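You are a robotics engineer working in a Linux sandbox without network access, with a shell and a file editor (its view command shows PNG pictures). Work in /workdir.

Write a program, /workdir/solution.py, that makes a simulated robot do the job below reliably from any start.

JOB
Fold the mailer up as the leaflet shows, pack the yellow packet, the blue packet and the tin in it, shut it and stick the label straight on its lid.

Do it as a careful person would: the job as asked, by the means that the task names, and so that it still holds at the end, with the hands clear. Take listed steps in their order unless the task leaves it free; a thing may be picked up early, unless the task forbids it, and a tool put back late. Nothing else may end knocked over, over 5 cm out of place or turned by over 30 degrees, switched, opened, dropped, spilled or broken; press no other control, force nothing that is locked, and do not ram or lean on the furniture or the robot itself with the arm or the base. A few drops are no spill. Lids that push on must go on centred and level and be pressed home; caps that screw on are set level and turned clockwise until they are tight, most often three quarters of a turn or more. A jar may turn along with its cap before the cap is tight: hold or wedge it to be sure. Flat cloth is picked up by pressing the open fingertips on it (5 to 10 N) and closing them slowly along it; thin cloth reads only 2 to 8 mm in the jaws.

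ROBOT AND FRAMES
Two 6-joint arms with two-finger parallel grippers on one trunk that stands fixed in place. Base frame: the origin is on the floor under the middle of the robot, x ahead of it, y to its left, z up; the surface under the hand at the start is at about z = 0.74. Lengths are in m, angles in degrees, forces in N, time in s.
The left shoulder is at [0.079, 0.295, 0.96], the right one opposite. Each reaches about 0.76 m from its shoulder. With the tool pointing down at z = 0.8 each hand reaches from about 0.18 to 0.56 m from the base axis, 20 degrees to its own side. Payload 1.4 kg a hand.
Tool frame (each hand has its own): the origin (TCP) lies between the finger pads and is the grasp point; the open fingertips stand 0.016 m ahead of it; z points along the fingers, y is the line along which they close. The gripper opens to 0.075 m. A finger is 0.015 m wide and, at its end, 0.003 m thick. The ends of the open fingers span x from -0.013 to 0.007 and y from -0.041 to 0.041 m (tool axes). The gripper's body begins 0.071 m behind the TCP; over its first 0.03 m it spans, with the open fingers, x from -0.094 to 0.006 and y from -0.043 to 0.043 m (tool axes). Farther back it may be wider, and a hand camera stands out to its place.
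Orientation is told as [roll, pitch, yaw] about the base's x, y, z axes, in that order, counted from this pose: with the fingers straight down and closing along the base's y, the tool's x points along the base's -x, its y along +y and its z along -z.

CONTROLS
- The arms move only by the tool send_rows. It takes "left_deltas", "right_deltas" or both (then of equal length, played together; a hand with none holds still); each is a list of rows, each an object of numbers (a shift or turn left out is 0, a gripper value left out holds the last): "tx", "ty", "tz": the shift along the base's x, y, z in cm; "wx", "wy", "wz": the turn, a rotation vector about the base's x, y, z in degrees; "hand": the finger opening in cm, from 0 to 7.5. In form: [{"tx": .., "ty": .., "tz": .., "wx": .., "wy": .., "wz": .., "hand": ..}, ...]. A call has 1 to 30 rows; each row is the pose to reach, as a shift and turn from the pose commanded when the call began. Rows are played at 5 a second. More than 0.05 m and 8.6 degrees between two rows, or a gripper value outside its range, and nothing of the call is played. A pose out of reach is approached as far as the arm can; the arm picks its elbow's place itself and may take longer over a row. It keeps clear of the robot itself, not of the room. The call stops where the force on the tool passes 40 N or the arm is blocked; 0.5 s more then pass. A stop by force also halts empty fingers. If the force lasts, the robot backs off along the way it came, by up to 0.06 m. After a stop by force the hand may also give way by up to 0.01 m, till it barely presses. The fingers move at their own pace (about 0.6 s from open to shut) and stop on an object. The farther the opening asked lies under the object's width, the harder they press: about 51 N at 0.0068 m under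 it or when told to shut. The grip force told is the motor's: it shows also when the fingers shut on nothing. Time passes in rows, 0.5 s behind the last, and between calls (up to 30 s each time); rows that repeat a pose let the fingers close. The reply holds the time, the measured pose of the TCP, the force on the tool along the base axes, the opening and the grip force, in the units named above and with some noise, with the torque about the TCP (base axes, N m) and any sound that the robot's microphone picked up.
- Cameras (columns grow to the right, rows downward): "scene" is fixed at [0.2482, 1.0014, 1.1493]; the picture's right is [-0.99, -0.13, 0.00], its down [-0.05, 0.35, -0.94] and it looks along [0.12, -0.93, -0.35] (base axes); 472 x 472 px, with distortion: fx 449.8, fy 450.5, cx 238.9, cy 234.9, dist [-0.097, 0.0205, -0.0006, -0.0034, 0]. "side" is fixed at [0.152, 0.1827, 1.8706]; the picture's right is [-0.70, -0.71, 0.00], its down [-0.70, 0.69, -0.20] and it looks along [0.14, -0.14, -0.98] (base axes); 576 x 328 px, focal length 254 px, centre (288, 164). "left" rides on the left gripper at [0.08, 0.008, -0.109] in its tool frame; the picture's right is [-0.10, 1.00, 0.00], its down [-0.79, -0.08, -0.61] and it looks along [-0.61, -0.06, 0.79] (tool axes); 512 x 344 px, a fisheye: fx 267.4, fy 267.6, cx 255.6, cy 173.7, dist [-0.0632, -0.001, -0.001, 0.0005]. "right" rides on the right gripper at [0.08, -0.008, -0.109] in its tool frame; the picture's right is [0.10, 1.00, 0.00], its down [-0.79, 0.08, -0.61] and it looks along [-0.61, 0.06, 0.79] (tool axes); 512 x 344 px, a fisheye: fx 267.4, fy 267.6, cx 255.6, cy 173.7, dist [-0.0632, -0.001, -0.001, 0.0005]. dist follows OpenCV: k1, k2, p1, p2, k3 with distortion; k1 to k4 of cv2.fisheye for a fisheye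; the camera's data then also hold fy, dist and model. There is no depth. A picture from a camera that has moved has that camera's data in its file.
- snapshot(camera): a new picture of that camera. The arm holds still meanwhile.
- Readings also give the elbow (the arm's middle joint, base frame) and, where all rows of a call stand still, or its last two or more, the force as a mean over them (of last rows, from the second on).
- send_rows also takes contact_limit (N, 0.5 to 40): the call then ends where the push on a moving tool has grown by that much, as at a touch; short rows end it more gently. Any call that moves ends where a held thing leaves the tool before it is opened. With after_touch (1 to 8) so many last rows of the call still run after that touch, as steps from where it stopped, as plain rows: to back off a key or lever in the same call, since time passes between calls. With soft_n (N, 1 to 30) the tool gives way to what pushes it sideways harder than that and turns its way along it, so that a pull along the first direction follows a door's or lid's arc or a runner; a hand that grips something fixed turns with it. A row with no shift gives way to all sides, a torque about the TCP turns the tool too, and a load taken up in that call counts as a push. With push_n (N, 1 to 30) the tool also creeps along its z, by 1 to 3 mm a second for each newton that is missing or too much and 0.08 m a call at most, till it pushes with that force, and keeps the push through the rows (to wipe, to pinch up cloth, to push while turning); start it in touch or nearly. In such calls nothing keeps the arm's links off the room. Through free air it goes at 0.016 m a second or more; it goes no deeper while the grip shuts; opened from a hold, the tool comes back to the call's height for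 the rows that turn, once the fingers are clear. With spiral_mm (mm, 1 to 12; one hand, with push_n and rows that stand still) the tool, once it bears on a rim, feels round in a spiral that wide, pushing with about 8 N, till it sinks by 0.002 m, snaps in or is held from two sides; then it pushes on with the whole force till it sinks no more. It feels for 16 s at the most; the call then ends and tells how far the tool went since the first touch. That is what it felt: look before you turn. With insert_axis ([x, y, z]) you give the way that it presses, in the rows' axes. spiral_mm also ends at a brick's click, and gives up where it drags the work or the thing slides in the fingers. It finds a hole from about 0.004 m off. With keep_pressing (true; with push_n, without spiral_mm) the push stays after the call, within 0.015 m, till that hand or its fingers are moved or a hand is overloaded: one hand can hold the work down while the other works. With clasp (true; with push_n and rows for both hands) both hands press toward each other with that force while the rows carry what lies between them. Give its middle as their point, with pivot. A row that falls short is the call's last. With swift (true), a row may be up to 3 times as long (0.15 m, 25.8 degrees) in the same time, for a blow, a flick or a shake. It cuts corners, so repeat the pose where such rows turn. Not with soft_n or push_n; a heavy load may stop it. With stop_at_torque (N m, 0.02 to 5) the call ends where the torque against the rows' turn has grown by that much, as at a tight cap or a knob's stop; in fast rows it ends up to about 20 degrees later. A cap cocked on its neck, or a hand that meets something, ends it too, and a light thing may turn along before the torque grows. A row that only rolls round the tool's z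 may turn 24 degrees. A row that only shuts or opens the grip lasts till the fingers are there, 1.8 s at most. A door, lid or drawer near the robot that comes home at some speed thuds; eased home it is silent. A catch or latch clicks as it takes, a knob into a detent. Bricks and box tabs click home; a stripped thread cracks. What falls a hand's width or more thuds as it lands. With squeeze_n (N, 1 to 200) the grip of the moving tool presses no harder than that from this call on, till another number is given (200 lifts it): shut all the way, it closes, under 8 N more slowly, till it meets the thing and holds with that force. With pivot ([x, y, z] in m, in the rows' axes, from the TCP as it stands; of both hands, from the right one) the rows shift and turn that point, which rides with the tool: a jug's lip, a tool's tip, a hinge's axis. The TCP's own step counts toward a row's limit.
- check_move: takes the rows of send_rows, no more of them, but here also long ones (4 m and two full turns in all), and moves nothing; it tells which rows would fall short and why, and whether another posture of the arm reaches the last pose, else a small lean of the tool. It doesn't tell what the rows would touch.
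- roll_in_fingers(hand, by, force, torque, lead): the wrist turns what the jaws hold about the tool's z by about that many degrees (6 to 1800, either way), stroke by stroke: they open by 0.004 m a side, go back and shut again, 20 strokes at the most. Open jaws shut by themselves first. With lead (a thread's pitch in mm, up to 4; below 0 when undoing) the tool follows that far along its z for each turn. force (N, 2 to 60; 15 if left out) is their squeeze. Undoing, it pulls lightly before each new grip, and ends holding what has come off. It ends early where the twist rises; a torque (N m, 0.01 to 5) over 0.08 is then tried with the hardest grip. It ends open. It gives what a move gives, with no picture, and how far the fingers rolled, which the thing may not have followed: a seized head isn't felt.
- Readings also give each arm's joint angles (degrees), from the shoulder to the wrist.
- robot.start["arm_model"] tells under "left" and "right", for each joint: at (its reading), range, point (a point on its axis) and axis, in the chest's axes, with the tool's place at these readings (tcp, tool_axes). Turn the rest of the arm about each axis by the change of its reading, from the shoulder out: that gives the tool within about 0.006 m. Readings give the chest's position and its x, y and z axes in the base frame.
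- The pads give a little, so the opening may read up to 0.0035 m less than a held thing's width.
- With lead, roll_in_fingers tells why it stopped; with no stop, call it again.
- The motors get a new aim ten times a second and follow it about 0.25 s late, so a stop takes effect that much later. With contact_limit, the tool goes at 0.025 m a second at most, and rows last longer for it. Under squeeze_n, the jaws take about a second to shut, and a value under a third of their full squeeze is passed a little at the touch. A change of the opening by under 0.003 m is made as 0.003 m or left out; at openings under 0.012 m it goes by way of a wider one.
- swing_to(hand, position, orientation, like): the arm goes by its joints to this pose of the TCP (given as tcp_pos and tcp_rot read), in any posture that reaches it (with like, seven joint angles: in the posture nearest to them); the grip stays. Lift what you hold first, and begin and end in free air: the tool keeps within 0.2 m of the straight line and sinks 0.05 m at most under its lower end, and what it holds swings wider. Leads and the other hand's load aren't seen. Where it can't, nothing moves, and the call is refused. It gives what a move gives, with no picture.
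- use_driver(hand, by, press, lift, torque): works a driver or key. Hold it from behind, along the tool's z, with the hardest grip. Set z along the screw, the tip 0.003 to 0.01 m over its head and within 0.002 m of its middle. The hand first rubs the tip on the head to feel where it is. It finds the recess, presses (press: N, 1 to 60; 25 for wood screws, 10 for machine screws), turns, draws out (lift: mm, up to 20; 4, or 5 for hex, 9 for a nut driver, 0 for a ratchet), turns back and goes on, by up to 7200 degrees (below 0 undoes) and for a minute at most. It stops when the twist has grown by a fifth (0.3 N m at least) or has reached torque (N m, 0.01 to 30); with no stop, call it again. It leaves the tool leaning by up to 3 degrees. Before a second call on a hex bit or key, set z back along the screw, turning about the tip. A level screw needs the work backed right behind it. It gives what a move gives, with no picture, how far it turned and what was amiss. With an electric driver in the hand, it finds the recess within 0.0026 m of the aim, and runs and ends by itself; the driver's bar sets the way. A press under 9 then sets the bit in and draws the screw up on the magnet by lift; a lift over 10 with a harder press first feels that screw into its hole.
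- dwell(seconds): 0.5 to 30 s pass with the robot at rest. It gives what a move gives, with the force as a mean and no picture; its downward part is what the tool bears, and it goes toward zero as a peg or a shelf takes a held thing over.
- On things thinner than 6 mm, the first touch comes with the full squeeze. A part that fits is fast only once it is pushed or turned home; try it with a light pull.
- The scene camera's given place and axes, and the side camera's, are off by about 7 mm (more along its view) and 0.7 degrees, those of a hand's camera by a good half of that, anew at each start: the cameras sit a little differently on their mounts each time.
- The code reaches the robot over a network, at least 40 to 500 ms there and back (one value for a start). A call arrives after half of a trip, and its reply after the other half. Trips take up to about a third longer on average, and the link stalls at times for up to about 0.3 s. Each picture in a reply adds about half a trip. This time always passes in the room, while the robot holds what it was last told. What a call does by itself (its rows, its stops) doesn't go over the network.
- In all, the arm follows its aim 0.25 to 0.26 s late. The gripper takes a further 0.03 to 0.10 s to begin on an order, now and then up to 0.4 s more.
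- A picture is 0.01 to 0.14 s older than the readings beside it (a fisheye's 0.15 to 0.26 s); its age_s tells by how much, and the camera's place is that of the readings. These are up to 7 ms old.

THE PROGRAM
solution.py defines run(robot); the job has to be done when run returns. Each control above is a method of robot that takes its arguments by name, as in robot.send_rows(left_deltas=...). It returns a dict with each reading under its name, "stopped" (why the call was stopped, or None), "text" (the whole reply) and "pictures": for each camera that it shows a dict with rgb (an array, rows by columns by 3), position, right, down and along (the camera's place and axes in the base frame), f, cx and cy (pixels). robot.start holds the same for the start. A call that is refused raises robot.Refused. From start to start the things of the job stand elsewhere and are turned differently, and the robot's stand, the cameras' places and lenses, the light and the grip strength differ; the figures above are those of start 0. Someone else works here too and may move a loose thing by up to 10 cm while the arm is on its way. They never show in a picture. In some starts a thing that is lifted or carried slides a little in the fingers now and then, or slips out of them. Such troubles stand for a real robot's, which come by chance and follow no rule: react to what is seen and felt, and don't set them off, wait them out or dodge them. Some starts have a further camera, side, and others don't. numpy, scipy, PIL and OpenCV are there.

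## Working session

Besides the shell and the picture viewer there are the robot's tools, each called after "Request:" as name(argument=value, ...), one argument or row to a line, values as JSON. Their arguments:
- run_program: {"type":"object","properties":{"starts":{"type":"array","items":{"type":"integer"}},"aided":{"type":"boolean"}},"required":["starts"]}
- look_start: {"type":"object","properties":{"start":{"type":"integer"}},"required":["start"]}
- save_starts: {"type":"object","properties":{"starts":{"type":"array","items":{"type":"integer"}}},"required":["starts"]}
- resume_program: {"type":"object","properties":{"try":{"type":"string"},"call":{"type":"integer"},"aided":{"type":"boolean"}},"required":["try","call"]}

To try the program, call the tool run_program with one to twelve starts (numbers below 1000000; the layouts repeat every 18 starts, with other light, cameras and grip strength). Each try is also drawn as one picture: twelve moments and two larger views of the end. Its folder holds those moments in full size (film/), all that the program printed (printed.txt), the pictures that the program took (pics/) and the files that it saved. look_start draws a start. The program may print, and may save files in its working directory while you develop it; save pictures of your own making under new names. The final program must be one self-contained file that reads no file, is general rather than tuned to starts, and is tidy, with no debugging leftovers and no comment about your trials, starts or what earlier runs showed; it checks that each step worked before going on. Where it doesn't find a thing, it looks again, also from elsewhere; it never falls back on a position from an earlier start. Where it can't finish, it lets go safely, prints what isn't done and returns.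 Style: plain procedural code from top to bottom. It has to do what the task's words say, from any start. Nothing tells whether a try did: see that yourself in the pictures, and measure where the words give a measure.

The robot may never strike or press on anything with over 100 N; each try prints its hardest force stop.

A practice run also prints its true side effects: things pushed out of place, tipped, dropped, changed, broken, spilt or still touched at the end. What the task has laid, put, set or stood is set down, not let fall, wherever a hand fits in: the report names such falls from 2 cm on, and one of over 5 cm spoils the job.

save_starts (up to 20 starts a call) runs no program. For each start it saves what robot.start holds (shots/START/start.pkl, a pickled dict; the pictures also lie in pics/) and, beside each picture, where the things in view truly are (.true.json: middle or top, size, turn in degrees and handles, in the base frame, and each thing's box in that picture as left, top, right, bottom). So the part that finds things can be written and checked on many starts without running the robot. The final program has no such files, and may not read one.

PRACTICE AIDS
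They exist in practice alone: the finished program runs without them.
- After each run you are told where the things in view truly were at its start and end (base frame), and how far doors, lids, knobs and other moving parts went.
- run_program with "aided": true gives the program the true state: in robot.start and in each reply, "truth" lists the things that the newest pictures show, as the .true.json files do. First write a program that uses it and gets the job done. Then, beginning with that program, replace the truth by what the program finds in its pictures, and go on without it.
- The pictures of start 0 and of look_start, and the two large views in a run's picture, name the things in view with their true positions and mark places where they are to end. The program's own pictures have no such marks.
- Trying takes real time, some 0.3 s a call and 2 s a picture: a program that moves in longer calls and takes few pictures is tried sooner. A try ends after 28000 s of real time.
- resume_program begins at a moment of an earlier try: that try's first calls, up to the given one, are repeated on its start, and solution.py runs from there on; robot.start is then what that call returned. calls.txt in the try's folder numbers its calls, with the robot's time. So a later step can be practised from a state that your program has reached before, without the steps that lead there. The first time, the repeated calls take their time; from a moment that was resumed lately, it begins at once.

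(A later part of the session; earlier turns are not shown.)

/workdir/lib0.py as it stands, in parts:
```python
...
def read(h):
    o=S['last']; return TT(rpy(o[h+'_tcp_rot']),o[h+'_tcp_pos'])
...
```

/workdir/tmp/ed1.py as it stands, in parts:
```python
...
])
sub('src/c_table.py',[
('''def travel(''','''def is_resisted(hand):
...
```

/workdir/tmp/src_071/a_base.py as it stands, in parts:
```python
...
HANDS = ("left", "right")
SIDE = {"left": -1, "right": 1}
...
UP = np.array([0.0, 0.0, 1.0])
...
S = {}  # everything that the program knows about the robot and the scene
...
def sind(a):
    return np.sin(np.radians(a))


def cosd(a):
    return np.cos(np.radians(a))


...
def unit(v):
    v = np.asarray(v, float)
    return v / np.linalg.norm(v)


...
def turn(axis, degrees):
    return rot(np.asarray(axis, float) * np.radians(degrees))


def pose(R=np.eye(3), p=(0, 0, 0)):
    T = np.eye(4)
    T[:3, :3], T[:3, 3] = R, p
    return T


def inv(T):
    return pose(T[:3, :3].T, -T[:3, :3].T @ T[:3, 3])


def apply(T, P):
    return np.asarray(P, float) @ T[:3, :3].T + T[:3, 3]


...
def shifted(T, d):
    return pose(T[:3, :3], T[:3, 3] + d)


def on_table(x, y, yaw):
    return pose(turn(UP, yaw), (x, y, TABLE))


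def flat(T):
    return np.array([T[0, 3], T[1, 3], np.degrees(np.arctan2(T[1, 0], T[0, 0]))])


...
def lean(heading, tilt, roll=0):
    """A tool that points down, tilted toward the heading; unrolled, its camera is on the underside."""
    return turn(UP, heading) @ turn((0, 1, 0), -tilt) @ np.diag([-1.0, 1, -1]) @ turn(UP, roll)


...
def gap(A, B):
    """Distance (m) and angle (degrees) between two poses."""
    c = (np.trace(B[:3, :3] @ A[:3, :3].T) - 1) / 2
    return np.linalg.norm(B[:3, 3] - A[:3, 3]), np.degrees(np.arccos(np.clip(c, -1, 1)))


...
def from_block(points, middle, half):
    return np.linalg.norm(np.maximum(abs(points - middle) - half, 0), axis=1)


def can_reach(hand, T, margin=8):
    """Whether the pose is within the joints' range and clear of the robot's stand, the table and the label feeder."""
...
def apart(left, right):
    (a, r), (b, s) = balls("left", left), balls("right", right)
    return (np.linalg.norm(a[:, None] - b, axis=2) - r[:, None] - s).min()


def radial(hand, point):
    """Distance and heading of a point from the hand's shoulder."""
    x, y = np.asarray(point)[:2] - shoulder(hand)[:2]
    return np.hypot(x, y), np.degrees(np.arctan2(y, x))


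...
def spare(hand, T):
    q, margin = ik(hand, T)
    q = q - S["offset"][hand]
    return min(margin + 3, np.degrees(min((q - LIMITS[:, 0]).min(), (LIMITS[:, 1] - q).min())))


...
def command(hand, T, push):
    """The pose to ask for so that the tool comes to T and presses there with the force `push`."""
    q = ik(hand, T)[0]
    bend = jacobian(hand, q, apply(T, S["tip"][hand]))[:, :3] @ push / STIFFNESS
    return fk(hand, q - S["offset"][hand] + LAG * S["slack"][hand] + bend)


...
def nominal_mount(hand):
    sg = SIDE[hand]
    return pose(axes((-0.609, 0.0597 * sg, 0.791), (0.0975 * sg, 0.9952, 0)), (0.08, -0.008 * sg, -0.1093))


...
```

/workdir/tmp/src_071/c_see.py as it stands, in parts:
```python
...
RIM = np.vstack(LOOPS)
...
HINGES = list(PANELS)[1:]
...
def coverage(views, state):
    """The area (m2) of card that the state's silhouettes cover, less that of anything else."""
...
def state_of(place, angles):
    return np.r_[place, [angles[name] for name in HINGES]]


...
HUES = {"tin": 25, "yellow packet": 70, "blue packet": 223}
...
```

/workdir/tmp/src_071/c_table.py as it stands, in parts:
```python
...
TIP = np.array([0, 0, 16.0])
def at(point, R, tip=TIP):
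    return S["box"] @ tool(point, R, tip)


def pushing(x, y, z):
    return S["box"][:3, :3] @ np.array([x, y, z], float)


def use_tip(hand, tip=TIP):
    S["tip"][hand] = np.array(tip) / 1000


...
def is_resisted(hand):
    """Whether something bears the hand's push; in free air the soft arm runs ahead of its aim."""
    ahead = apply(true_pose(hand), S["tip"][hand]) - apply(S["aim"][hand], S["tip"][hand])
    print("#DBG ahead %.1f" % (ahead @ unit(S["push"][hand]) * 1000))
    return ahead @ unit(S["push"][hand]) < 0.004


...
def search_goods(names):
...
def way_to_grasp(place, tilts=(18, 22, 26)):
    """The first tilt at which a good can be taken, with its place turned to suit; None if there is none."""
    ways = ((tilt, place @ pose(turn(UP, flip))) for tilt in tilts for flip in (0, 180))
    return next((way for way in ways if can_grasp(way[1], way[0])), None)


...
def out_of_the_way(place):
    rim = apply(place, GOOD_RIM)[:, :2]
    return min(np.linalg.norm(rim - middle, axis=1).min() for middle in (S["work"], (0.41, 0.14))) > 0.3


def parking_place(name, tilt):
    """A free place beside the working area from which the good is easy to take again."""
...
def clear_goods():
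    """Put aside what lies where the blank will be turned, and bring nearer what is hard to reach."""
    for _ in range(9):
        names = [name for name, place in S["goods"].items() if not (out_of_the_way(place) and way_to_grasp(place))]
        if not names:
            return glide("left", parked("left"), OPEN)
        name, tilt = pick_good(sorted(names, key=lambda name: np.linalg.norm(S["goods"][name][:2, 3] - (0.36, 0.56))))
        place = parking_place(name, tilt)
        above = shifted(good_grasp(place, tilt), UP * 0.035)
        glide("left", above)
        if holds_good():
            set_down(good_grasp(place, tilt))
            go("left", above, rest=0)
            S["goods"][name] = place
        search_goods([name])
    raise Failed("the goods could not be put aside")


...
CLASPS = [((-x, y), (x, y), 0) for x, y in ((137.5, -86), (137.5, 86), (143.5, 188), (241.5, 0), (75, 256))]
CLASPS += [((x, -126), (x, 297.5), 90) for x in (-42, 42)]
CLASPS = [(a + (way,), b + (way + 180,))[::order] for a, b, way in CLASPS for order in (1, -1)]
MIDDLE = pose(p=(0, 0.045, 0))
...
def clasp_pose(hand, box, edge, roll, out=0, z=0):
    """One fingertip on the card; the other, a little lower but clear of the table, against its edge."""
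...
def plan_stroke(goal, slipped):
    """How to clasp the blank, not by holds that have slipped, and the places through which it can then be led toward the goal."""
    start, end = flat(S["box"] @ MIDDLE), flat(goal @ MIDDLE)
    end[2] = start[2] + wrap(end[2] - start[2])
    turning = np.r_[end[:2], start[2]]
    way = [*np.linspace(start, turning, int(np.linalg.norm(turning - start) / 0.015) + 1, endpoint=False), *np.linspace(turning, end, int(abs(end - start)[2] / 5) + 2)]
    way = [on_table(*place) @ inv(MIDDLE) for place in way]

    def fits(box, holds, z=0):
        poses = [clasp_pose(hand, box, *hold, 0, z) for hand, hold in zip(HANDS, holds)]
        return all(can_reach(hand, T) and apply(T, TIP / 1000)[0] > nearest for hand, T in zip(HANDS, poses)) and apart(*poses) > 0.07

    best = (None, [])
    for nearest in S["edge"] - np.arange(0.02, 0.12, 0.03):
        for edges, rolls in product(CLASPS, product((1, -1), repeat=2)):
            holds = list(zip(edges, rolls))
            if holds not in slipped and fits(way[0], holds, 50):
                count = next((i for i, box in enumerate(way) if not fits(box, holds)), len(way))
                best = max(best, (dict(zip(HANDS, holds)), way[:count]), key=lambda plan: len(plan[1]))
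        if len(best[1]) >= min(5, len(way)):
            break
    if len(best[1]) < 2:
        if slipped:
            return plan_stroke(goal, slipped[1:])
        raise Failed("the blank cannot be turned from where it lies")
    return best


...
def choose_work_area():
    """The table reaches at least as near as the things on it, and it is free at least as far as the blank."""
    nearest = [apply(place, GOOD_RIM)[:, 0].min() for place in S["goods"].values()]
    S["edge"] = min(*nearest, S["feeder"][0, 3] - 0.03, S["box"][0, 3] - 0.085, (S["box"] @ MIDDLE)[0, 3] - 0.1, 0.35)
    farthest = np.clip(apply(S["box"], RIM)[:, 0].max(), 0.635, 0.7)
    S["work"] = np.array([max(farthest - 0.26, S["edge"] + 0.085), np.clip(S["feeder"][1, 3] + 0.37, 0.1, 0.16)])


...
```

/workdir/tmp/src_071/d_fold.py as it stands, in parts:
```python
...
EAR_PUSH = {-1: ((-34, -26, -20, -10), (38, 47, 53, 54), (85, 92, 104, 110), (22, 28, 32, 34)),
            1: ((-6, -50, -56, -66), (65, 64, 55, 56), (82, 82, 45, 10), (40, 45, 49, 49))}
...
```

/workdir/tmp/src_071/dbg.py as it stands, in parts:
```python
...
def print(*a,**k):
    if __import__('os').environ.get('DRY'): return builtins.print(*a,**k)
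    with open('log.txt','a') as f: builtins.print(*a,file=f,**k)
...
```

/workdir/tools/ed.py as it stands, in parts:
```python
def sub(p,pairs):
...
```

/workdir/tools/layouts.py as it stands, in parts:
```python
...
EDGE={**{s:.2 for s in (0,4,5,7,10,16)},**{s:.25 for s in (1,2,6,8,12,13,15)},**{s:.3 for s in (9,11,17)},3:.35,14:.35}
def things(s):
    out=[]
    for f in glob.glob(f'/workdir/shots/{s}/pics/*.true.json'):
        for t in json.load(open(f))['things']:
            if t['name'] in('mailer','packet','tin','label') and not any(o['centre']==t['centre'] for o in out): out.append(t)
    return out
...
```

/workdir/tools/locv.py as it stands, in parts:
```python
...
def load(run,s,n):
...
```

```bash
cd /workdir; grep -v '^!!' runs/071_start133/log.txt | cut -c1-130 | tail -n +3 | head -70; echo; grep -v '^!!' runs/071_start135/log.txt | cut -c1-130 | head -50
```

```text
see tin [ 0.607  0.246 29.358] err -2,-1,-0.1
see blue packet [  0.428   0.443 115.821] err -2,3,0.4
see tin [ 0.61   0.249 29.476] err -6,-2,0.0
see tin [ 0.607  0.251 27.951] err -4,-5,-1.5
see blue packet [  0.429   0.443 115.201] err -1,3,-0.3
see yellow packet [ 0.298  0.437 42.709] err 4,1,0.2
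CK set_out 54
see yellow packet [ 0.295  0.438 42.58 ] err 2,4,0.1
see blue packet [  0.426   0.446 115.463] err -6,2,-0.0
picked l t141 -354,-106,4 e -0,-2,-2 F 0,0,1 w44.5  |320 102 741 -121 t0
set l t152 -365,-262,10 e 0,-0,5 F 1,1,9 w44.2  |320 102 741 -121 t0
see tin [ 0.599  0.252 30.379] err 1,-10,0.9
see blue packet [ 0.297  0.538 29.982] err -3,-2,-0.5
see tin [ 0.596  0.258 34.38 ] err 1,-17,4.9
see yellow packet [ 0.299  0.439 41.906] err 6,2,-0.6
see blue packet [ 0.298  0.539 30.174] err -5,-2,-0.3
picked l t167 -362,-261,3 e 2,1,-2 F -0,0,0 w44.5  |320 102 741 -121 t0
set l t174 -363,-262,3 e 2,0,-1 F 1,0,4 w44.5  |320 102 741 -121 t0
see tin [ 0.599  0.253 30.069] err 1,-11,0.6
see blue packet [ 0.299  0.538 29.407] err -4,-3,-0.1
see tin [ 0.591  0.256 39.806] err 6,-18,10.3
see yellow packet [ 0.3    0.438 42.51 ] err 6,1,0.0
see blue packet [ 0.298  0.539 30.343] err -4,-4,0.9
picked l t189 -278,-207,4 e 2,-1,-1 F 0,-0,0 w44.4  |320 102 741 -121 t0
set l t197 -429,-162,5 e 0,-2,-1 F 0,0,4 w44.4  |320 102 741 -121 t0
see tin [ 0.605  0.252 27.378] err -4,-7,-2.1
see yellow packet [ 0.419  0.541 75.324] err 6,-2,-0.1
see tin [ 0.611  0.246 29.745] err -6,2,0.3
picked l t214 -286,158,1 e -1,-2,-4 F 0,-0,0 w45.4  |320 102 741 -121 t0
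set l t225 -301,-205,1 e 7,-3,-4 F -0,0,1 w45.4  |320 102 741 -121 t0
see tin [ 0.31   0.454 29.291] err -2,-1,-0.2
see yellow packet [ 0.417  0.538 75.379] err 3,-1,-0.1
see blue packet [ 0.298  0.537 29.055] err -2,-3,-0.4
see tin [ 0.312  0.457 29.876] err -6,-2,0.4
see yellow packet [ 0.418  0.542 75.256] err 7,0,-0.2
see blue packet [ 0.3    0.539 29.899] err -5,-3,0.4
picked l t241 -364,-259,4 e 1,1,-0 F 0,-0,1 w44.5  |320 102 741 -121 t0
set l t247 -363,-263,4 e 1,-2,-0 F 0,0,3 w44.5  |320 102 741 -121 t0
see tin [ 0.312  0.455 29.055] err -4,-1,-0.4
see yellow packet [ 0.418  0.54  75.466] err 5,-1,-0.0
see blue packet [ 0.296  0.539 29.427] err -3,-3,-1.0
see tin [ 0.312  0.457 29.055] err -5,-2,-0.4
see yellow packet [ 0.418  0.542 74.745] err 7,-0,-0.7
see blue packet [ 0.297  0.539 30.174] err -5,-2,-0.3
picked l t262 -362,-263,3 e 2,-1,-2 F 0,-0,0 w44.7  |320 102 741 -121 t0
set l t268 -362,-262,3 e 3,0,-2 F 1,-0,4 w44.7  |320 102 741 -121 t0
see tin [ 0.311  0.454 29.578] err -3,-0,0.1
see yellow packet [ 0.418  0.539 75.466] err 4,-1,-0.0
see blue packet [ 0.297  0.537 29.358] err -3,-2,-1.1
see tin [ 0.313  0.457 29.427] err -6,-2,-0.0
see yellow packet [ 0.418  0.542 74.476] err 7,-0,-1.0
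see blue packet [ 0.298  0.538 29.539] err -6,-2,-0.9
picked l t283 -362,-261,3 e 1,0,-1 F 0,-0,0 w44.5  |320 102 741 -121 t0
set l t289 -363,-263,3 e 2,-1,-2 F 1,0,4 w44.5  |320 102 741 -121 t0
see tin [ 0.312  0.455 29.358] err -4,-1,-0.1
see yellow packet [ 0.418  0.539 75.964] err 4,-1,0.5
see blue packet [ 0.297  0.537 30.173] err -4,-2,-0.3
see tin [ 0.313  0.457 29.745] err -6,-2,0.3
see yellow packet [ 0.418  0.542 75.069] err 7,-0,-0.4
see blue packet [ 0.298  0.539 30.343] err -6,-3,-0.1
picked l t304 -362,-260,3 e 2,2,-1 F 0,-0,0 w44.5  |320 102 741 -121 t0
set l t310 -362,-261,3 e 2,0,-2 F 0,0,3 w44.5  |320 102 741 -121 t0
see tin [ 0.311  0.455 29.578] err -3,-1,0.1
see yellow packet [ 0.417  0.54  75.426] err 4,-0,-0.0
see blue packet [ 0.297  0.536 29.055] err -3,-2,-0.4
see tin [ 0.312  0.457 29.745] err -6,-2,0.3
see yellow packet [ 0.417  0.542 74.055] err 7,0,-1.4
see blue packet [ 0.298  0.538 29.476] err -6,-3,0.0
picked l t325 -360,-261,3 e 2,0,-1 F 0,-0,0 w44.5  |320 102 741 -121 t0
set l t332 -362,-263,3 e 3,-1,-2 F 0,0,3 w44.5  |320 102 741 -121 t0

CK calibrate 40
see label [   0.38    -0.197 -118.5  ] err 6,1,-1.9
see tin [ 0.519  0.569 33.69 ] err 5,2,0.3
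see yellow packet [ 0.36  0.48 78.69] err 4,-1,0.3
see blue packet [  0.575   0.344 158.459] err 0,-3,0.1
CK set_out 45
see yellow packet [ 0.359  0.487 78.69 ] err 11,1,0.3
picked l t123 241,-265,5 e 2,2,-1 F 0,0,1 w44.4  |433 127 741 149 t0
set l t130 273,-309,5 e 2,1,-0 F -0,-0,8 w44.4  |433 127 741 149 t0
see tin [ 0.517  0.57  33.69 ] err 4,4,0.3
see yellow packet [ 0.352  0.536 74.249] err 7,1,-0.1
see blue packet [  0.57    0.349 158.199] err 7,-6,-0.2
see blue packet [  0.58    0.341 158.405] err -5,-2,0.0
see blue packet [  0.579   0.341 158.499] err -5,-2,0.1
picked l t151 -24,-247,5 e 1,2,-1 F -0,-0,0 w44.6  |433 127 741 149 t0
set l t160 79,-374,5 e 2,-0,-0 F -0,1,4 w44.6  |433 127 741 149 t0
see tin [ 0.522  0.572 34.16 ] err 10,3,0.8
see blue packet [ 0.554  0.499 29.219] err -9,-1,-0.2
CK clear_goods 74
Stopped because the blank cannot be turned from where it lies. Not done: turning the blank, the front and back walls, turning the 
```

```bash
cd /workdir; cat tmp/p1.py | head -40; cat tools/locv.py; grep -n 'LOC\|^ears\|^CK' runs/071_start137/log.txt | cut -c1-120 | tail -22
```

```text
import sys; sys.path.insert(0,'/workdir/tools'); sys.path.insert(0,'/workdir/tmp')
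from design import *
import design as D,time
from layouts import things,EDGE
from d10 import L
np.set_printoptions(precision=3,suppress=True)
rng=np.random.default_rng(0)
for s in (map(int,sys.argv[1:]) if sys.argv[1:] else range(18)):
    T=things(s); m=[t for t in T if t['name']=='mailer'][0]; t0=time.time()
    S['box']=on_table(*m['centre'][:2],m['yaw']); S['feeder']=shifted(on_table(*L[s]),UP*.075)
    S['goods']={str(i):on_table(*t['centre'][:2],t['yaw']) for i,t in enumerate(t for t in T if t['name'] in('packet','tin'))}
    choose_work_area()
    line=f"{s} work {S['work']} edge {S['edge']-EDGE[s]:.3f} "
    try:
      for _ in range(7):
        names = [name for name, place in S["goods"].items() if not (out_of_the_way(place) and way_to_grasp(place))]
        if not names: break
        name = min(names, key=lambda name: np.linalg.norm(S["goods"][name][:2, 3] - (0.36, 0.56)))
        way=way_to_grasp(S['goods'][name],(18, 22, 26, 10, 30, 34, 38, 2, -8))
        if way is None:
            line+=' HOOK'; p=S['goods'][name]; h=radial('left',p[:3,3])[1]; S['goods'][name]=on_table(p[0,3]-.05*cosd(h),p[1,3]-.05*sind(h),h+30); continue
        S['goods'][name]=parking_place(name,way[0]); line+=' t%d>%.2f,%.2f,%.0f'%(way[0],*flat(S['goods'][name]))
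      goal = on_table(*S["work"], 5) @ inv(MIDDLE); line+=' |'; near=9
      for _ in range(8):
        if gap(S["box"], goal)[0] < 0.018 and gap(S["box"], goal)[1] < 5: break
        nooks,way=plan_stroke(goal); S['box']=way[-1]; line+=' %d:%.0f'%(len(way),flat(way[-1])[2])
        near=min(near,min(from_block(apply(inv(S['feeder'])@b,RIM),(0,.038,0),(.06,.059,1)).min() for b in way))
      line+=' feeder %.0f'%(near*1000)
    except Failed as e: line+=' FAILED '+str(e)
    print(line,'%.1fs'%(time.time()-t0))
"""locv.py run start:n ... : overlay of truth (green) and the fit (blue)"""
import sys,pickle,glob; sys.path.insert(0,'/workdir/tools')
from design import *
TN={'front':'front wall','back':'back wall','tuck':'tuck flap','lid':'lid'}|{f'{h} {a}':f'{h} {b}' for h in HANDS for a,b in (('front ear','front ear'),('back ear','back ear'),('wing','lid wing'),('outer','outer wall'),('top','wall top'),('inner','inner wall'))}
def load(run,s,n):
    d=f'/workdir/runs/{run}_start{s}'; L=pickle.load(open(d+'/loc%02d.pkl'%n,'rb')); S['white']=L['white']; views=[]
    for v in L['views']:
        colour = cv2.GaussianBlur(v["rgb"].astype(np.float32), (0, 0), 0.7) / S["white"][v['name']].astype(np.float32)
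        v["light"] = colour.mean(2); v["tint"] = colour / (v["light"][..., None] + 6); red, green, blue = v["tint"].transpose(2, 0, 1)
        v["pink"] = red - green - 2.5 * np.maximum(green - blue - 0.08, 0); level = np.percentile(v["light"], 70); pink = np.clip((v["pink"] - 0.17) * 12, -1, 1)
        v["evidence"] = pink * np.where(pink > 0, v["light"] > 0.2 * level, (v["light"] > 0.55 * level) & (v['hidden'] == 0)); views.append(v)
    m=L['truth'].get('mailer') or L['truth'].get('mailer inside'); L['true']=None
    if m: L['true']=np.r_[flat(L['tcorr']@on_table(*m['centre'][:2],m['yaw'])),[L['truth'].get('mailer '+TN[n],{}).get('now',L['angles'].get(n,0)) for n in HINGES]]
    return L,views
def overlay(v,states):
    im=v['rgb'][:,:,::-1].copy()
    for st,c in zip(states,((0,255,0),(255,80,0))):
        m,_=silhouette(v,panel_frames(st),v['pose']); cv2.drawContours(im,cv2.findContours(m,cv2.RETR_LIST,cv2.CHAIN_APPROX_NONE)[0],-1,c)
    if v['name']=='scene':
        u,w=project(v,[*states[0][:2],.8]).astype(int); im=cv2.resize(im[max(w-86,0):max(w-86,0)+172,max(u-128,0):max(u-128,0)+256],(512,344))
    return im
if __name__=='__main__':
    rows=[]
    for a in sys.argv[2:]:
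        L,views=load(sys.argv[1],*map(int,a.split(':'))); rows.append(np.hstack([overlay(v,(L['true'],L['state'])) for v in views]))
    cv2.imwrite('/workdir/tmp/a.png',np.vstack(rows))
100:LOC 13 t578 share 0.92 doubt 1.3 moved 2,-5,-0 err 0.5,-0.1,-0.9 t0 front 82(3)/83 back 81(2)/80
101:CK fold_long_walls 240
102:LOC 14 t594 share 0.93 doubt 1.4 moved -1,-3,0 err -0.8,-2.6,-0.6 t0 front 84(1)/83 back 80(1)/80
105:CK face_robot 252
106:LOC 15 t613 share 0.92 doubt 1.1 moved 0,-4,0 err 1.3,-1.6,-0.5 t0 front 91(1)/90 back 75(1)/76
112:ears r t637 173,-22,44 e 1,-1,-1 F -2,2,-2 w0.0 rfe=95 bw=76 |400 159 742 -82 t0
113:LOC 16 t644 share 0.93 doubt 0.9 moved -1,2,0 err 0.3,1.4,-0.5 t0 front 84(1)/84 back 76(1)/76
115:LOC 17 t666 share 0.88 doubt 1.0 moved 2,10,0 err 0.6,-0.1,-0.2 t0 back 90(1)/nan lid 3(2)/1
117:LOC 18 t670 share 0.88 doubt 1.0 moved 0,-0,-0 err 0.8,-0.1,-0.3 t0 
124:ears r t694 172,20,60 e 1,-1,-2 F -1,1,-1 w0.0 rfe=94 |412 159 742 -82 t0
125:LOC 19 t694 share 0.92 doubt 1.0 moved -1,-0,-0 err 0.2,-0.6,-0.6 t0 
126:CK rears 291
129:LOC 20 t708 share 0.83 doubt 1.1 moved -2,-1,-0 err 1.7,-0.2,0.3 t0 right outer 29(1)/24
133:LOC 21 t726 share 0.85 doubt 1.0 moved -1,2,0 err 1.0,2.1,-0.3 t0 
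134:CK rrolled 309
136:LOC 22 t732 share 0.79 doubt 1.1 moved -7,4,1 err -5.5,1.9,-0.0 t0 
144:LOC 23 t766 share 0.82 doubt 1.1 moved 6,-1,-0 err 0.2,0.3,-0.0 t0 lid 1(1)/1
145:CK rside 329
148:LOC 24 t778 share 0.94 doubt 1.0 moved -1,-3,-0 err -0.5,0.5,-0.7 t0 front 87(1)/90 back 90(1)/90
154:ears l t800 -172,-21,45 e -1,0,-0 F -0,1,0 w0.0 lfe=94 |412 114 741 -89 t0
161:ears l t819 -171,-21,46 e -0,0,1 F 2,-2,0 w0.0 lfe=98 |411 113 741 -89 t0
168:ears l t837 -172,-21,45 e -0,0,0 F 0,-1,0 w0.0 lfe=100 |411 113 741 -89 t0
```

View /workdir/runs/071_start135/film.png

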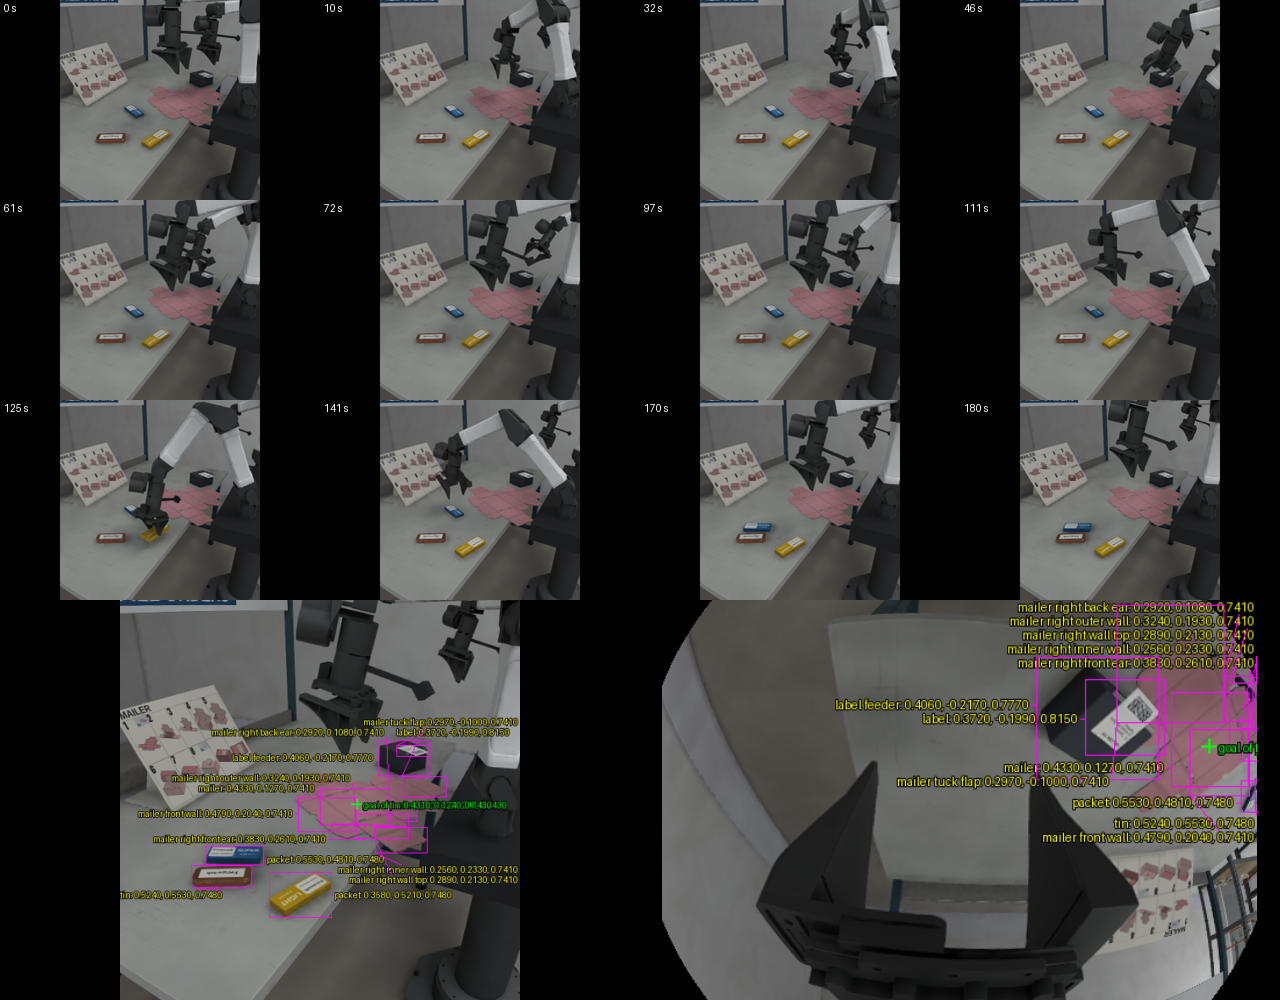

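```bash
cd /workdir; cat > tmp/q1.py <<'E'
import sys,pickle; sys.path.insert(0,'/workdir/tools')
from design import *
S.update(pickle.load(open('/workdir/runs/071_start135/ck_clear_goods.pkl','rb')))
print(flat(S['box']),S['work'],S['edge'],np.degrees(S['offset']['left']).round(1),np.degrees(S['offset']['right']).round(1))
box=S['box']
for edges in CLASPS:
  out=[]
  for hand,e in zip(HANDS,edges):
    out.append([(round(min(spare(hand,clasp_pose(hand,box,e,r,0,z)) for z in(0,50))),int(can_reach(hand,clasp_pose(hand,box,e,r,0,0),-99)),int(can_reach(hand,clasp_pose(hand,box,e,r,0,50),-99))) for r in(1,-1)]+[apply(box,(e[0]/1000,e[1]/1000,0))[:2].round(2)])
  print(edges,out,'apart',[round(apart(*[clasp_pose(h,box,e,r) for h,e,r in zip(HANDS,edges,rs)])*1000) for rs in product((1,-1),repeat=2)])
E
python3 tmp/q1.py
cat > tmp/q2.py <<'E'
import sys,pickle,re; sys.path.insert(0,'/workdir/tools')
from locv import *
for run,starts in (('071',(132,136,137,138,139,140)),('067',(122,124,126,128,130))):
  for s in starts:
    lines=open(f'/workdir/runs/{run}_start{s}/log.txt').read().splitlines(); last=None; pend=None; o=[]
    for l in lines:
        if l.startswith('ears '): pend=(l.split()[1],last)
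        if l.startswith('LOC'):
            n=int(l.split()[1])
            if pend:
                for m in (pend[1],n):
                    L,views=load(run,s,m); A=dict(zip(HINGES,L['state'][3:])); hand={'r':'right','l':'left'}[pend[0]]
                    if m==pend[1]:
                        L2,_=load(run,s,n); ear=[k for k in HINGES if 'ear' in k and k.startswith(hand) and L2['angles'][k]-L['angles'][k]>50]
                        if not ear: break
                    d=[coverage([v],state_of(L['state'][:3],A|{ear[0]:92}))-coverage([v],state_of(L['state'][:3],A|{ear[0]:0})) for v in views]
                    o.append((''.join(w[0] for w in ear[0].split()) if m==pend[1] else '>')+' '+','.join('%.0f'%(x*1e6) for x in d))
                pend=None
            last=n
    print(s,'  '.join(o))
E
python3 tmp/q2.py
```

```text
[  0.4   0.1 150.4] [0.4 0.2] 0.31307284570072236 [-0.7 -0.3  0.2  0.4  2.  -1.4] [ 1.6  0.1 -0.2 -2.8  1.  -1.1]
((-137.5, -86, 0), (137.5, -86, 180)) [[(-36, 1, 1), (-28, 1, 1), array([0.6, 0.1])], [(-62, 0, 1), (11, 1, 1), array([0.4, 0.3])]] apart [16, -40, 0, -45]
((137.5, -86, 180), (-137.5, -86, 0)) [[(13, 1, 1), (48, 1, 1), array([0.4, 0.3])], [(-35, 1, 1), (-45, 0, 1), array([0.6, 0.1])]] apart [155, 167, 175, 190]
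((-137.5, 86, 0), (137.5, 86, 180)) [[(-28, 1, 1), (-31, 1, 1), array([ 0.5, -0. ])], [(-59, 0, 1), (68, 1, 1), array([0.3, 0.1])]] apart [20, -23, 14, -44]
((137.5, 86, 180), (-137.5, 86, 0)) [[(39, 1, 1), (27, 1, 1), array([0.3, 0.1])], [(54, 0, 1), (-34, 0, 1), array([ 0.5, -0. ])]] apart [146, 158, 159, 172]
((-143.5, 188, 0), (143.5, 188, 180)) [[(-31, 1, 1), (-39, 0, 1), array([ 0.5, -0.1])], [(-54, 0, 0), (43, 0, 0), array([0.2, 0. ])]] apart [35, -21, 17, -25]
((143.5, 188, 180), (-143.5, 188, 0)) [[(49, 0, 0), (7, 0, 0), array([0.2, 0. ])], [(45, 0, 1), (-22, 0, 0), array([ 0.5, -0.1])]] apart [155, 164, 171, 180]
((-241.5, 0, 0), (241.5, 0, 180)) [[(-84, 1, 1), (-81, 1, 1), array([0.7, 0. ])], [(-50, 0, 0), (49, 0, 0), array([0.2, 0.3])]] apart [77, 62, 80, 59]
((241.5, 0, 180), (-241.5, 0, 0)) [[(12, 0, 0), (16, 0, 0), array([0.2, 0.3])], [(-28, 1, 1), (-32, 0, 1), array([0.7, 0. ])]] apart [296, 322, 339, 368]
((-75, 256, 0), (75, 256, 180)) [[(12, 1, 1), (-16, 0, 1), array([ 0.4, -0.1])], [(-56, 0, 0), (52, 0, 0), array([ 0.2, -0.1])]] apart [77, 23, 30, -14]
((75, 256, 180), (-75, 256, 0)) [[(49, 1, 1), (1, 1, 1), array([ 0.2, -0.1])], [(41, 0, 1), (-25, 0, 1), array([ 0.4, -0.1])]] apart [65, 41, 35, 57]
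((-42, -126, 90), (-42, 297.5, 270)) [[(-40, 1, 1), (62, 1, 1), array([0.5, 0.2])], [(50, 0, 1), (8, 1, 1), array([ 0.3, -0.1])]] apart [328, 308, 314, 299]
((-42, 297.5, 270), (-42, -126, 90)) [[(54, 1, 1), (-28, 0, 1), array([ 0.3, -0.1])], [(-106, 0, 0), (-115, 0, 0), array([0.5, 0.2])]] apart [-36, -66, -40, -9]
((42, -126, 90), (42, 297.5, 270)) [[(-33, 1, 1), (46, 1, 1), array([0.5, 0.3])], [(40, 0, 0), (24, 0, 0), array([ 0.2, -0.1])]] apart [318, 299, 306, 289]
((42, 297.5, 270), (42, -126, 90)) [[(47, 0, 0), (-19, 0, 0), array([ 0.2, -0.1])], [(-105, 0, 0), (-109, 0, 0), array([0.5, 0.3])]] apart [-25, -48, -40, -8]
132 rfe -105,-56,-27  > 29,-4,44  rbe 0,-3530,-305  > 0,3342,350
136 rfe -108,-73,0  > 36,-3,0  rbe 0,-3355,-277  > 0,3543,-63
137 rfe -50,-50,-5  > -6,-2,23  rbe 0,-3345,125  > 0,3683,199
138 rfe -46,-29,0  > 10,-4,0  rbe 0,-3469,56  > 0,3743,157
139 rfe -55,0,33  > 33,-3,26  rbe 0,-3422,279  > 0,3632,269
140 rfe -69,6,0  > 33,-4,0Traceback (most recent call last):
  File "/workdir/tmp/q2.py", line 14, in <module>
    L2,_=load(run,s,n); ear=[k for k in HINGES if 'ear' in k and k.startswith(hand) and L2['angles'][k]-L['angles'][k]>50]
                                                                                        ~~~~~~~~~~~~^^^
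KeyError: 'right back ear'
```

```bash
cd /workdir; cat > tmp/q3.py <<'E'
import sys,pickle,re; sys.path.insert(0,'/workdir/tools')
from locv import *
L,views=load('071',137,16)
S.update(pickle.load(open('/workdir/runs/071_start137/ck_face_robot.pkl','rb')))
for hand,box in(('right',on_table(.41,.16,-82)),('left',on_table(.42,.116,-88))):
  S['box']=box; sg=SIDE[hand]; use_tip(hand)
  for end in(-1,1):
    def place(angle, push=0):
        heading, tilt, roll, z = (np.interp(angle, (-20, 50, 100, 150), row) for row in EAR_PUSH[end])
        along, across = np.array([sg * cosd(angle), -end * sind(angle), 0]), np.array([sg * sind(angle), end * cosd(angle), 0])
        point = np.array([87.3 * sg, 54 * end, z]) + 35 * along + 5 * across
        return at(point, lean(90 + sg * (90 + heading), tilt, roll * sg)), pushing(*(-push * across))
    T,F=place(157,2); print(hand,end,'free',(apply(command(hand,T,F),TIP/1000)-apply(command(hand,T,F*0),TIP/1000))@unit(F)*1000)
    A=dict.fromkeys(HINGES,0)|{'front':88,'back':80}; ear=f"{hand} {'front' if end < 0 else 'back'} ear"
    if hand=='left': A|={f"right {name}": 90 for name in ("outer", "top", "inner", "front ear", "back ear")}
    def area(P):
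        v=dict(views[1]); v['pose']=P@nominal_mount(hand); v['evidence']=np.ones_like(v['light']); v['evidence'][230:]=0
        return '%.0f(%.0f)'%((coverage([v],state_of(flat(box),A|{ear:0}))-coverage([v],state_of(flat(box),A|{ear:92})))*1e6,spare(hand,P))
    print([area(shifted(place(75)[0],pushing(x*sg,y,z))) for x,y,z in((.07,0,.015),(.07,0,.06),(.07,.04,.06),(.07,.07,.06),(.09,.05,.1),(.05,.06,.1),(.09,.09,.05))], area(shifted(place(-28)[0], pushing(0.055 * sg, 0, 0.04))))
E
python3 tmp/q3.py; grep -h '^ear [lr]' runs/071_start13[678]/log.txt | cut -c1-75 | head -24
```

```text
right -1 free 13.295481998169745
['6(50)', '4(50)', '1(50)', '0(49)', '0(48)', '1(51)', '0(48)'] 6(47)
right 1 free 10.294924724418562
['3870(46)', '3719(47)', '3841(57)', '2157(64)', '369(60)', '2201(62)', '0(65)'] 2800(27)
left -1 free 11.175505807831524
['7(38)', '7(38)', '4(38)', '0(39)', '0(38)', '4(39)', '0(38)'] 6(37)
left 1 free 11.073728781388526
['3873(33)', '3705(34)', '3835(43)', '2143(45)', '358(43)', '2204(47)', '0(44)'] 2787(8)
ear r t396 101,-28,27 e 0,-7,-3 F 2,-3,1 w0.0 rfe=65 bw=73 |402 149 741 -83
ear r t398 68,-25,34 e -1,-1,1 F 2,-1,1 w0.0 rfe=134 bw=73 |402 149 741 -83
ear r t399 58,-34,34 e -2,-2,-0 F 1,0,0 w0.0 rfe=158 bw=73 |402 149 741 -83
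ear r t402 56,-39,33 e -1,-3,-1 F 1,2,-0 w0.0 rfe=166 bw=73 |402 149 741 -8
ear r t439 102,20,44 e 0,-2,-3 F 1,0,-1 w0.0 rbe=72 rfe=93 |425 149 742 -83
ear r t441 71,23,47 e 3,-1,-2 F 3,-2,1 w0.0 rbe=123 rfe=93 fw=84 |425 149 7
ear r t443 60,32,49 e 0,-1,-0 F 2,-3,1 w0.0 rbe=151 rfe=93 fw=84 |425 149 7
ear r t446 56,39,55 e -1,3,6 F 1,-2,1 w0.0 rbe=165 rfe=93 fw=84 |425 149 74
ear l t521 -101,-25,29 e 0,-3,-1 F -1,-2,1 w0.0 lfe=68 |414 109 742 -89 t0
ear l t523 -69,-25,33 e -0,-1,-0 F -1,-0,0 w0.0 lfe=130 |414 109 742 -89 t0
ear l t524 -59,-33,34 e 1,-1,0 F 0,-0,1 w0.0 lfe=151 |414 109 742 -89 t0
ear l t527 -55,-41,32 e 2,-5,-2 F -0,1,-1 w0.0 lfe=166 |414 109 742 -89 t0
ear l t536 -97,-23,32 e 4,-1,2 F 0,-1,1 w0.0 lfe=93 |414 109 742 -89 t0
ear l t538 -66,-28,33 e 3,-4,-0 F 0,-1,0 w0.0 lfe=137 |414 109 742 -89 t0
ear l t539 -58,-35,34 e 1,-3,0 F 0,-1,0 w0.0 lfe=156 |414 109 742 -89 t0
ear l t542 -55,-41,33 e 2,-5,-1 F -1,2,-1 w0.0 lfe=166 |414 109 741 -89 t0
ear l t551 -97,-22,34 e 4,-0,4 F 0,-2,1 w0.0 lfe=98 |413 109 741 -89 t0
ear l t553 -66,-28,35 e 2,-4,1 F -0,0,1 w0.0 lfe=136 |413 109 741 -89 t0
ear l t554 -58,-36,35 e 1,-4,1 F -0,-1,0 w0.0 lfe=156 |413 109 741 -89 t0
ear l t557 -55,-41,34 e 2,-5,0 F -1,2,-1 w0.0 lfe=166 |413 109 741 -89 t0
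ear r t626 102,-26,29 e 1,-5,-1 F 2,-3,1 w0.0 rfe=62 bw=76 |402 159 742 -82
ear r t628 69,-25,34 e 0,-1,1 F 2,-0,1 w0.0 rfe=132 bw=76 |402 159 742 -82 
ear r t630 60,-34,34 e 0,-1,0 F 1,0,1 w0.0 rfe=157 bw=76 |401 159 742 -82 t
ear r t633 57,-38,34 e -0,-3,-0 F 1,2,-0 w0.0 rfe=166 bw=76 |401 159 742 -8
```

```bash
cd /workdir; grep -h '^wing [lr]' runs/067_start1*/log.txt | cut -c1-80 | awk '{print $2,$6,$10,$11,$12,$13}' | paste - - 
python3 - <<'E'
import sys; sys.path.insert(0,'tools')
from ed import sub
sub('src/c_table.py',[
('''    return ahead @ unit(S["push"][hand]) < 0.004''','''    return ahead @ unit(S["push"][hand]) < 0.0085'''),
('''for x in (-42, 42)]''','''for x in (-42, 42, -22, 22)]'''),
('''can_reach(hand, T) and apply(T, TIP / 1000)[0] > nearest''','''can_reach(hand, T, margin) and apply(T, TIP / 1000)[0] > nearest'''),
('''    for nearest in S["edge"] - np.arange(0.02, 0.12, 0.03):''','''    for nearest, margin in product(S["edge"] - np.arange(0.02, 0.12, 0.03), (8, 3)):'''),
(('''    for _ in range(9):
        names = [name for name, place in S["goods"].items() if not (out''','''        if not names:'''),'''    put = dict.fromkeys(HUES, np.eye(4))
    for _ in range(9):
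        names = [name for name, place in S["goods"].items() if gap(place, put[name])[0] > 0.02 and not (out_of_the_way(place) and way_to_grasp(place))]
'''),
('''            S["goods"][name] = place
        search_goods([name])''','''            S["goods"][name] = put[name] = place
        search_goods([name])'''),
])
E
sed -n '/^def clear_goods/,/^# ---/p' src/c_table.py; cat tools/ed.py
```

```text
r 2,2,-0 rlw=166 tf=74 rwt=89 lwt=88	l -2,1,-2 llw=161 fw=90 rfe=90 lid=-12
r 3,1,-0 rlw=169 tf=72 lwt=88 rwt=89	l -2,2,-1 llw=153 fw=90 rfe=90 lid=-12
r 3,3,0 rlw=171 tf=74 lwt=88 rwt=89	l -2,2,-0 llw=150 fw=90 lid=-13 rwt=89
r 2,2,-0 rlw=168 tf=73 rwt=89 lwt=88	l -1,2,-2 llw=162 fw=90 lid=-11 riw=90
r 2,3,1 rlw=170 tf=71 rwt=89 lwt=88	l -2,2,-1 llw=154 fw=90 rfe=90 lid=-13
r 2,2,1 rlw=165 tf=73 rwt=90 lwt=88	l -2,1,-1 llw=164 fw=90 rfe=90 lid=-12
r 2,3,1 rlw=172 tf=73 rwt=89 lwt=89	l -1,2,0 llw=150 fw=90 rfe=90 lid=-13
r 2,3,2 rlw=171 tf=74 lwt=88 rwt=82	l -2,3,-1 llw=154 fw=90 rfe=90 lid=-12
def clear_goods():
    """Put aside what lies where the blank will be turned, and bring nearer what is hard to reach."""
    put = dict.fromkeys(HUES, np.eye(4))
    for _ in range(9):
        names = [name for name, place in S["goods"].items() if gap(place, put[name])[0] > 0.02 and not (out_of_the_way(place) and way_to_grasp(place))]
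        if not names:
            return glide("left", parked("left"), OPEN)
        name, tilt = pick_good(sorted(names, key=lambda name: np.linalg.norm(S["goods"][name][:2, 3] - (0.36, 0.56))))
        place = parking_place(name, tilt)
        above = shifted(good_grasp(place, tilt), UP * 0.035)
        glide("left", above)
        if holds_good():
            set_down(good_grasp(place, tilt))
            go("left", above, rest=0)
            S["goods"][name] = put[name] = place
        search_goods([name])
    raise Failed("the goods could not be put aside")


# ---------------------------------------------------------------- turning the flat blank
def sub(p,pairs):
    p='/workdir/'+p; s=open(p).read()
    for a,b in pairs:
        if isinstance(a,tuple):
            i=s.index(a[0]); j=s.index(a[1],i) if a[1] else len(s); s=s[:i]+b+s[j:]
        else:
            assert s.count(a)>=1,a; s=s.replace(a,b)
    open(p,'w').write(s)
```

```bash
cd /workdir; cat > tmp/p2.py <<'E'
import sys; sys.path.insert(0,'/workdir/tools'); sys.path.insert(0,'/workdir/tmp')
from design import *
import design as D,time
from layouts import things,EDGE
from d10 import L
rng=np.random.default_rng(int(sys.argv[1]))
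for s in (map(int,sys.argv[3:]) if sys.argv[3:] else range(18)):
  res=[]
  for k in range(int(sys.argv[2])):
    T=things(s); m=[t for t in T if t['name']=='mailer'][0]
    for h in HANDS: S['offset'][h]=np.radians(rng.normal(0,[1,.5,1,2.5,1.5,2.5]))
    C=pose(p=(.4,0,0))@pose(turn(UP,rng.normal(0,1)),(*rng.normal(0,.008,2),0))@pose(p=(-.4,0,0))
    def n(P): return C@P@pose(turn(UP,rng.normal(0,1)),(*rng.normal(0,.003,2),0))
    S['box']=C@on_table(*m['centre'][:2],m['yaw']); S['feeder']=n(shifted(on_table(*L[s]),UP*.075))
    S['goods']={str(i):n(on_table(*t['centre'][:2],t['yaw'])) for i,t in enumerate(t for t in T if t['name'] in('packet','tin'))}
    choose_work_area(); line=''; put={}
    try:
      for _ in range(7):
        names = [name for name, place in S["goods"].items() if name not in put and not (out_of_the_way(place) and way_to_grasp(place))]
        if not names: break
        name = min(names, key=lambda name: np.linalg.norm(S["goods"][name][:2, 3] - (0.36, 0.56)))
        way=way_to_grasp(S['goods'][name],(18, 22, 26, 10, 30, 2, -8))
        if way is None:
            line+='H'; p=S['goods'][name]; h=radial('left',p[:3,3])[1]; S['goods'][name]=on_table(p[0,3]-.05*cosd(h),p[1,3]-.05*sind(h),h+30); continue
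        S['goods'][name]=parking_place(name,way[0]); put[name]=1
      goal = on_table(*S["work"], 5) @ inv(MIDDLE); near=9
      for i in range(9):
        if gap(S["box"], goal)[0] < 0.022 and gap(S["box"], goal)[1] < 6: break
        nooks,way=plan_stroke(goal,[]); S['box']=way[-1]@pose(turn(UP,rng.normal(0,1.5)),(*rng.normal(0,.004,2),0))
        near=min(near,min(from_block(apply(inv(S['feeder'])@b,RIM),(0,.038,0),(.06,.059,1)).min() for b in way))
      line+='%d/f%.0f'%(i,near*1000)
    except Failed as e: line+=' FAILED '+str(e)[:24]
    res.append(line)
  print(s,' '.join(res),flush=True)
E
(timeout 560 python3 tmp/p2.py 1 5 0 1 2 3 4 5 6 7 8 > tmp/o1.txt 2>&1 &  timeout 560 python3 tmp/p2.py 1 5 9 10 11 12 13 14 15 16 17 > tmp/o2.txt 2>&1; wait); cat tmp/o1.txt tmp/o2.txt
```

```text
0 1/f112 1/f112 1/f110 1/f109 1/f110
1 2/f138 2/f130 2/f130 2/f128 2/f138
2 3/f3 3/f0 4/f3 3/f7 3/f4
3 HHH2/f55 HH2/f53 HH2/f58 HHH2/f52 HHH2/f52
4 2/f38 H2/f40 2/f37 2/f35 H2/f36
5 1/f125 1/f124 1/f126 1/f121 1/f126
6 2/f0 2/f0 2/f0 2/f0 2/f0
7 2/f126 2/f131 2/f113 2/f115 2/f128
8 H2/f96 H2/f94 H2/f104 H2/f98 H2/f98
9 4/f15 3/f18 4/f15  FAILED no room to put the 1 asi 4/f11
10 2/f31 2/f26 2/f23 2/f29 2/f26
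11 HHHH3/f17 HHH3/f17 HHHH3/f17 HHH3/f21 HH2/f19
12 2/f151 2/f157 2/f141 2/f151 2/f140
13 H1/f110 H1/f109 H1/f114 1/f121 H1/f109
14 H2/f19 H2/f19 H2/f19 H2/f17 H2/f18
15 2/f29 2/f28 2/f31 2/f33 2/f33
16 1/f58 1/f58 1/f58 1/f60 1/f59
17 H2/f72 H2/f73 H2/f74 H2/f72 H2/f71
```

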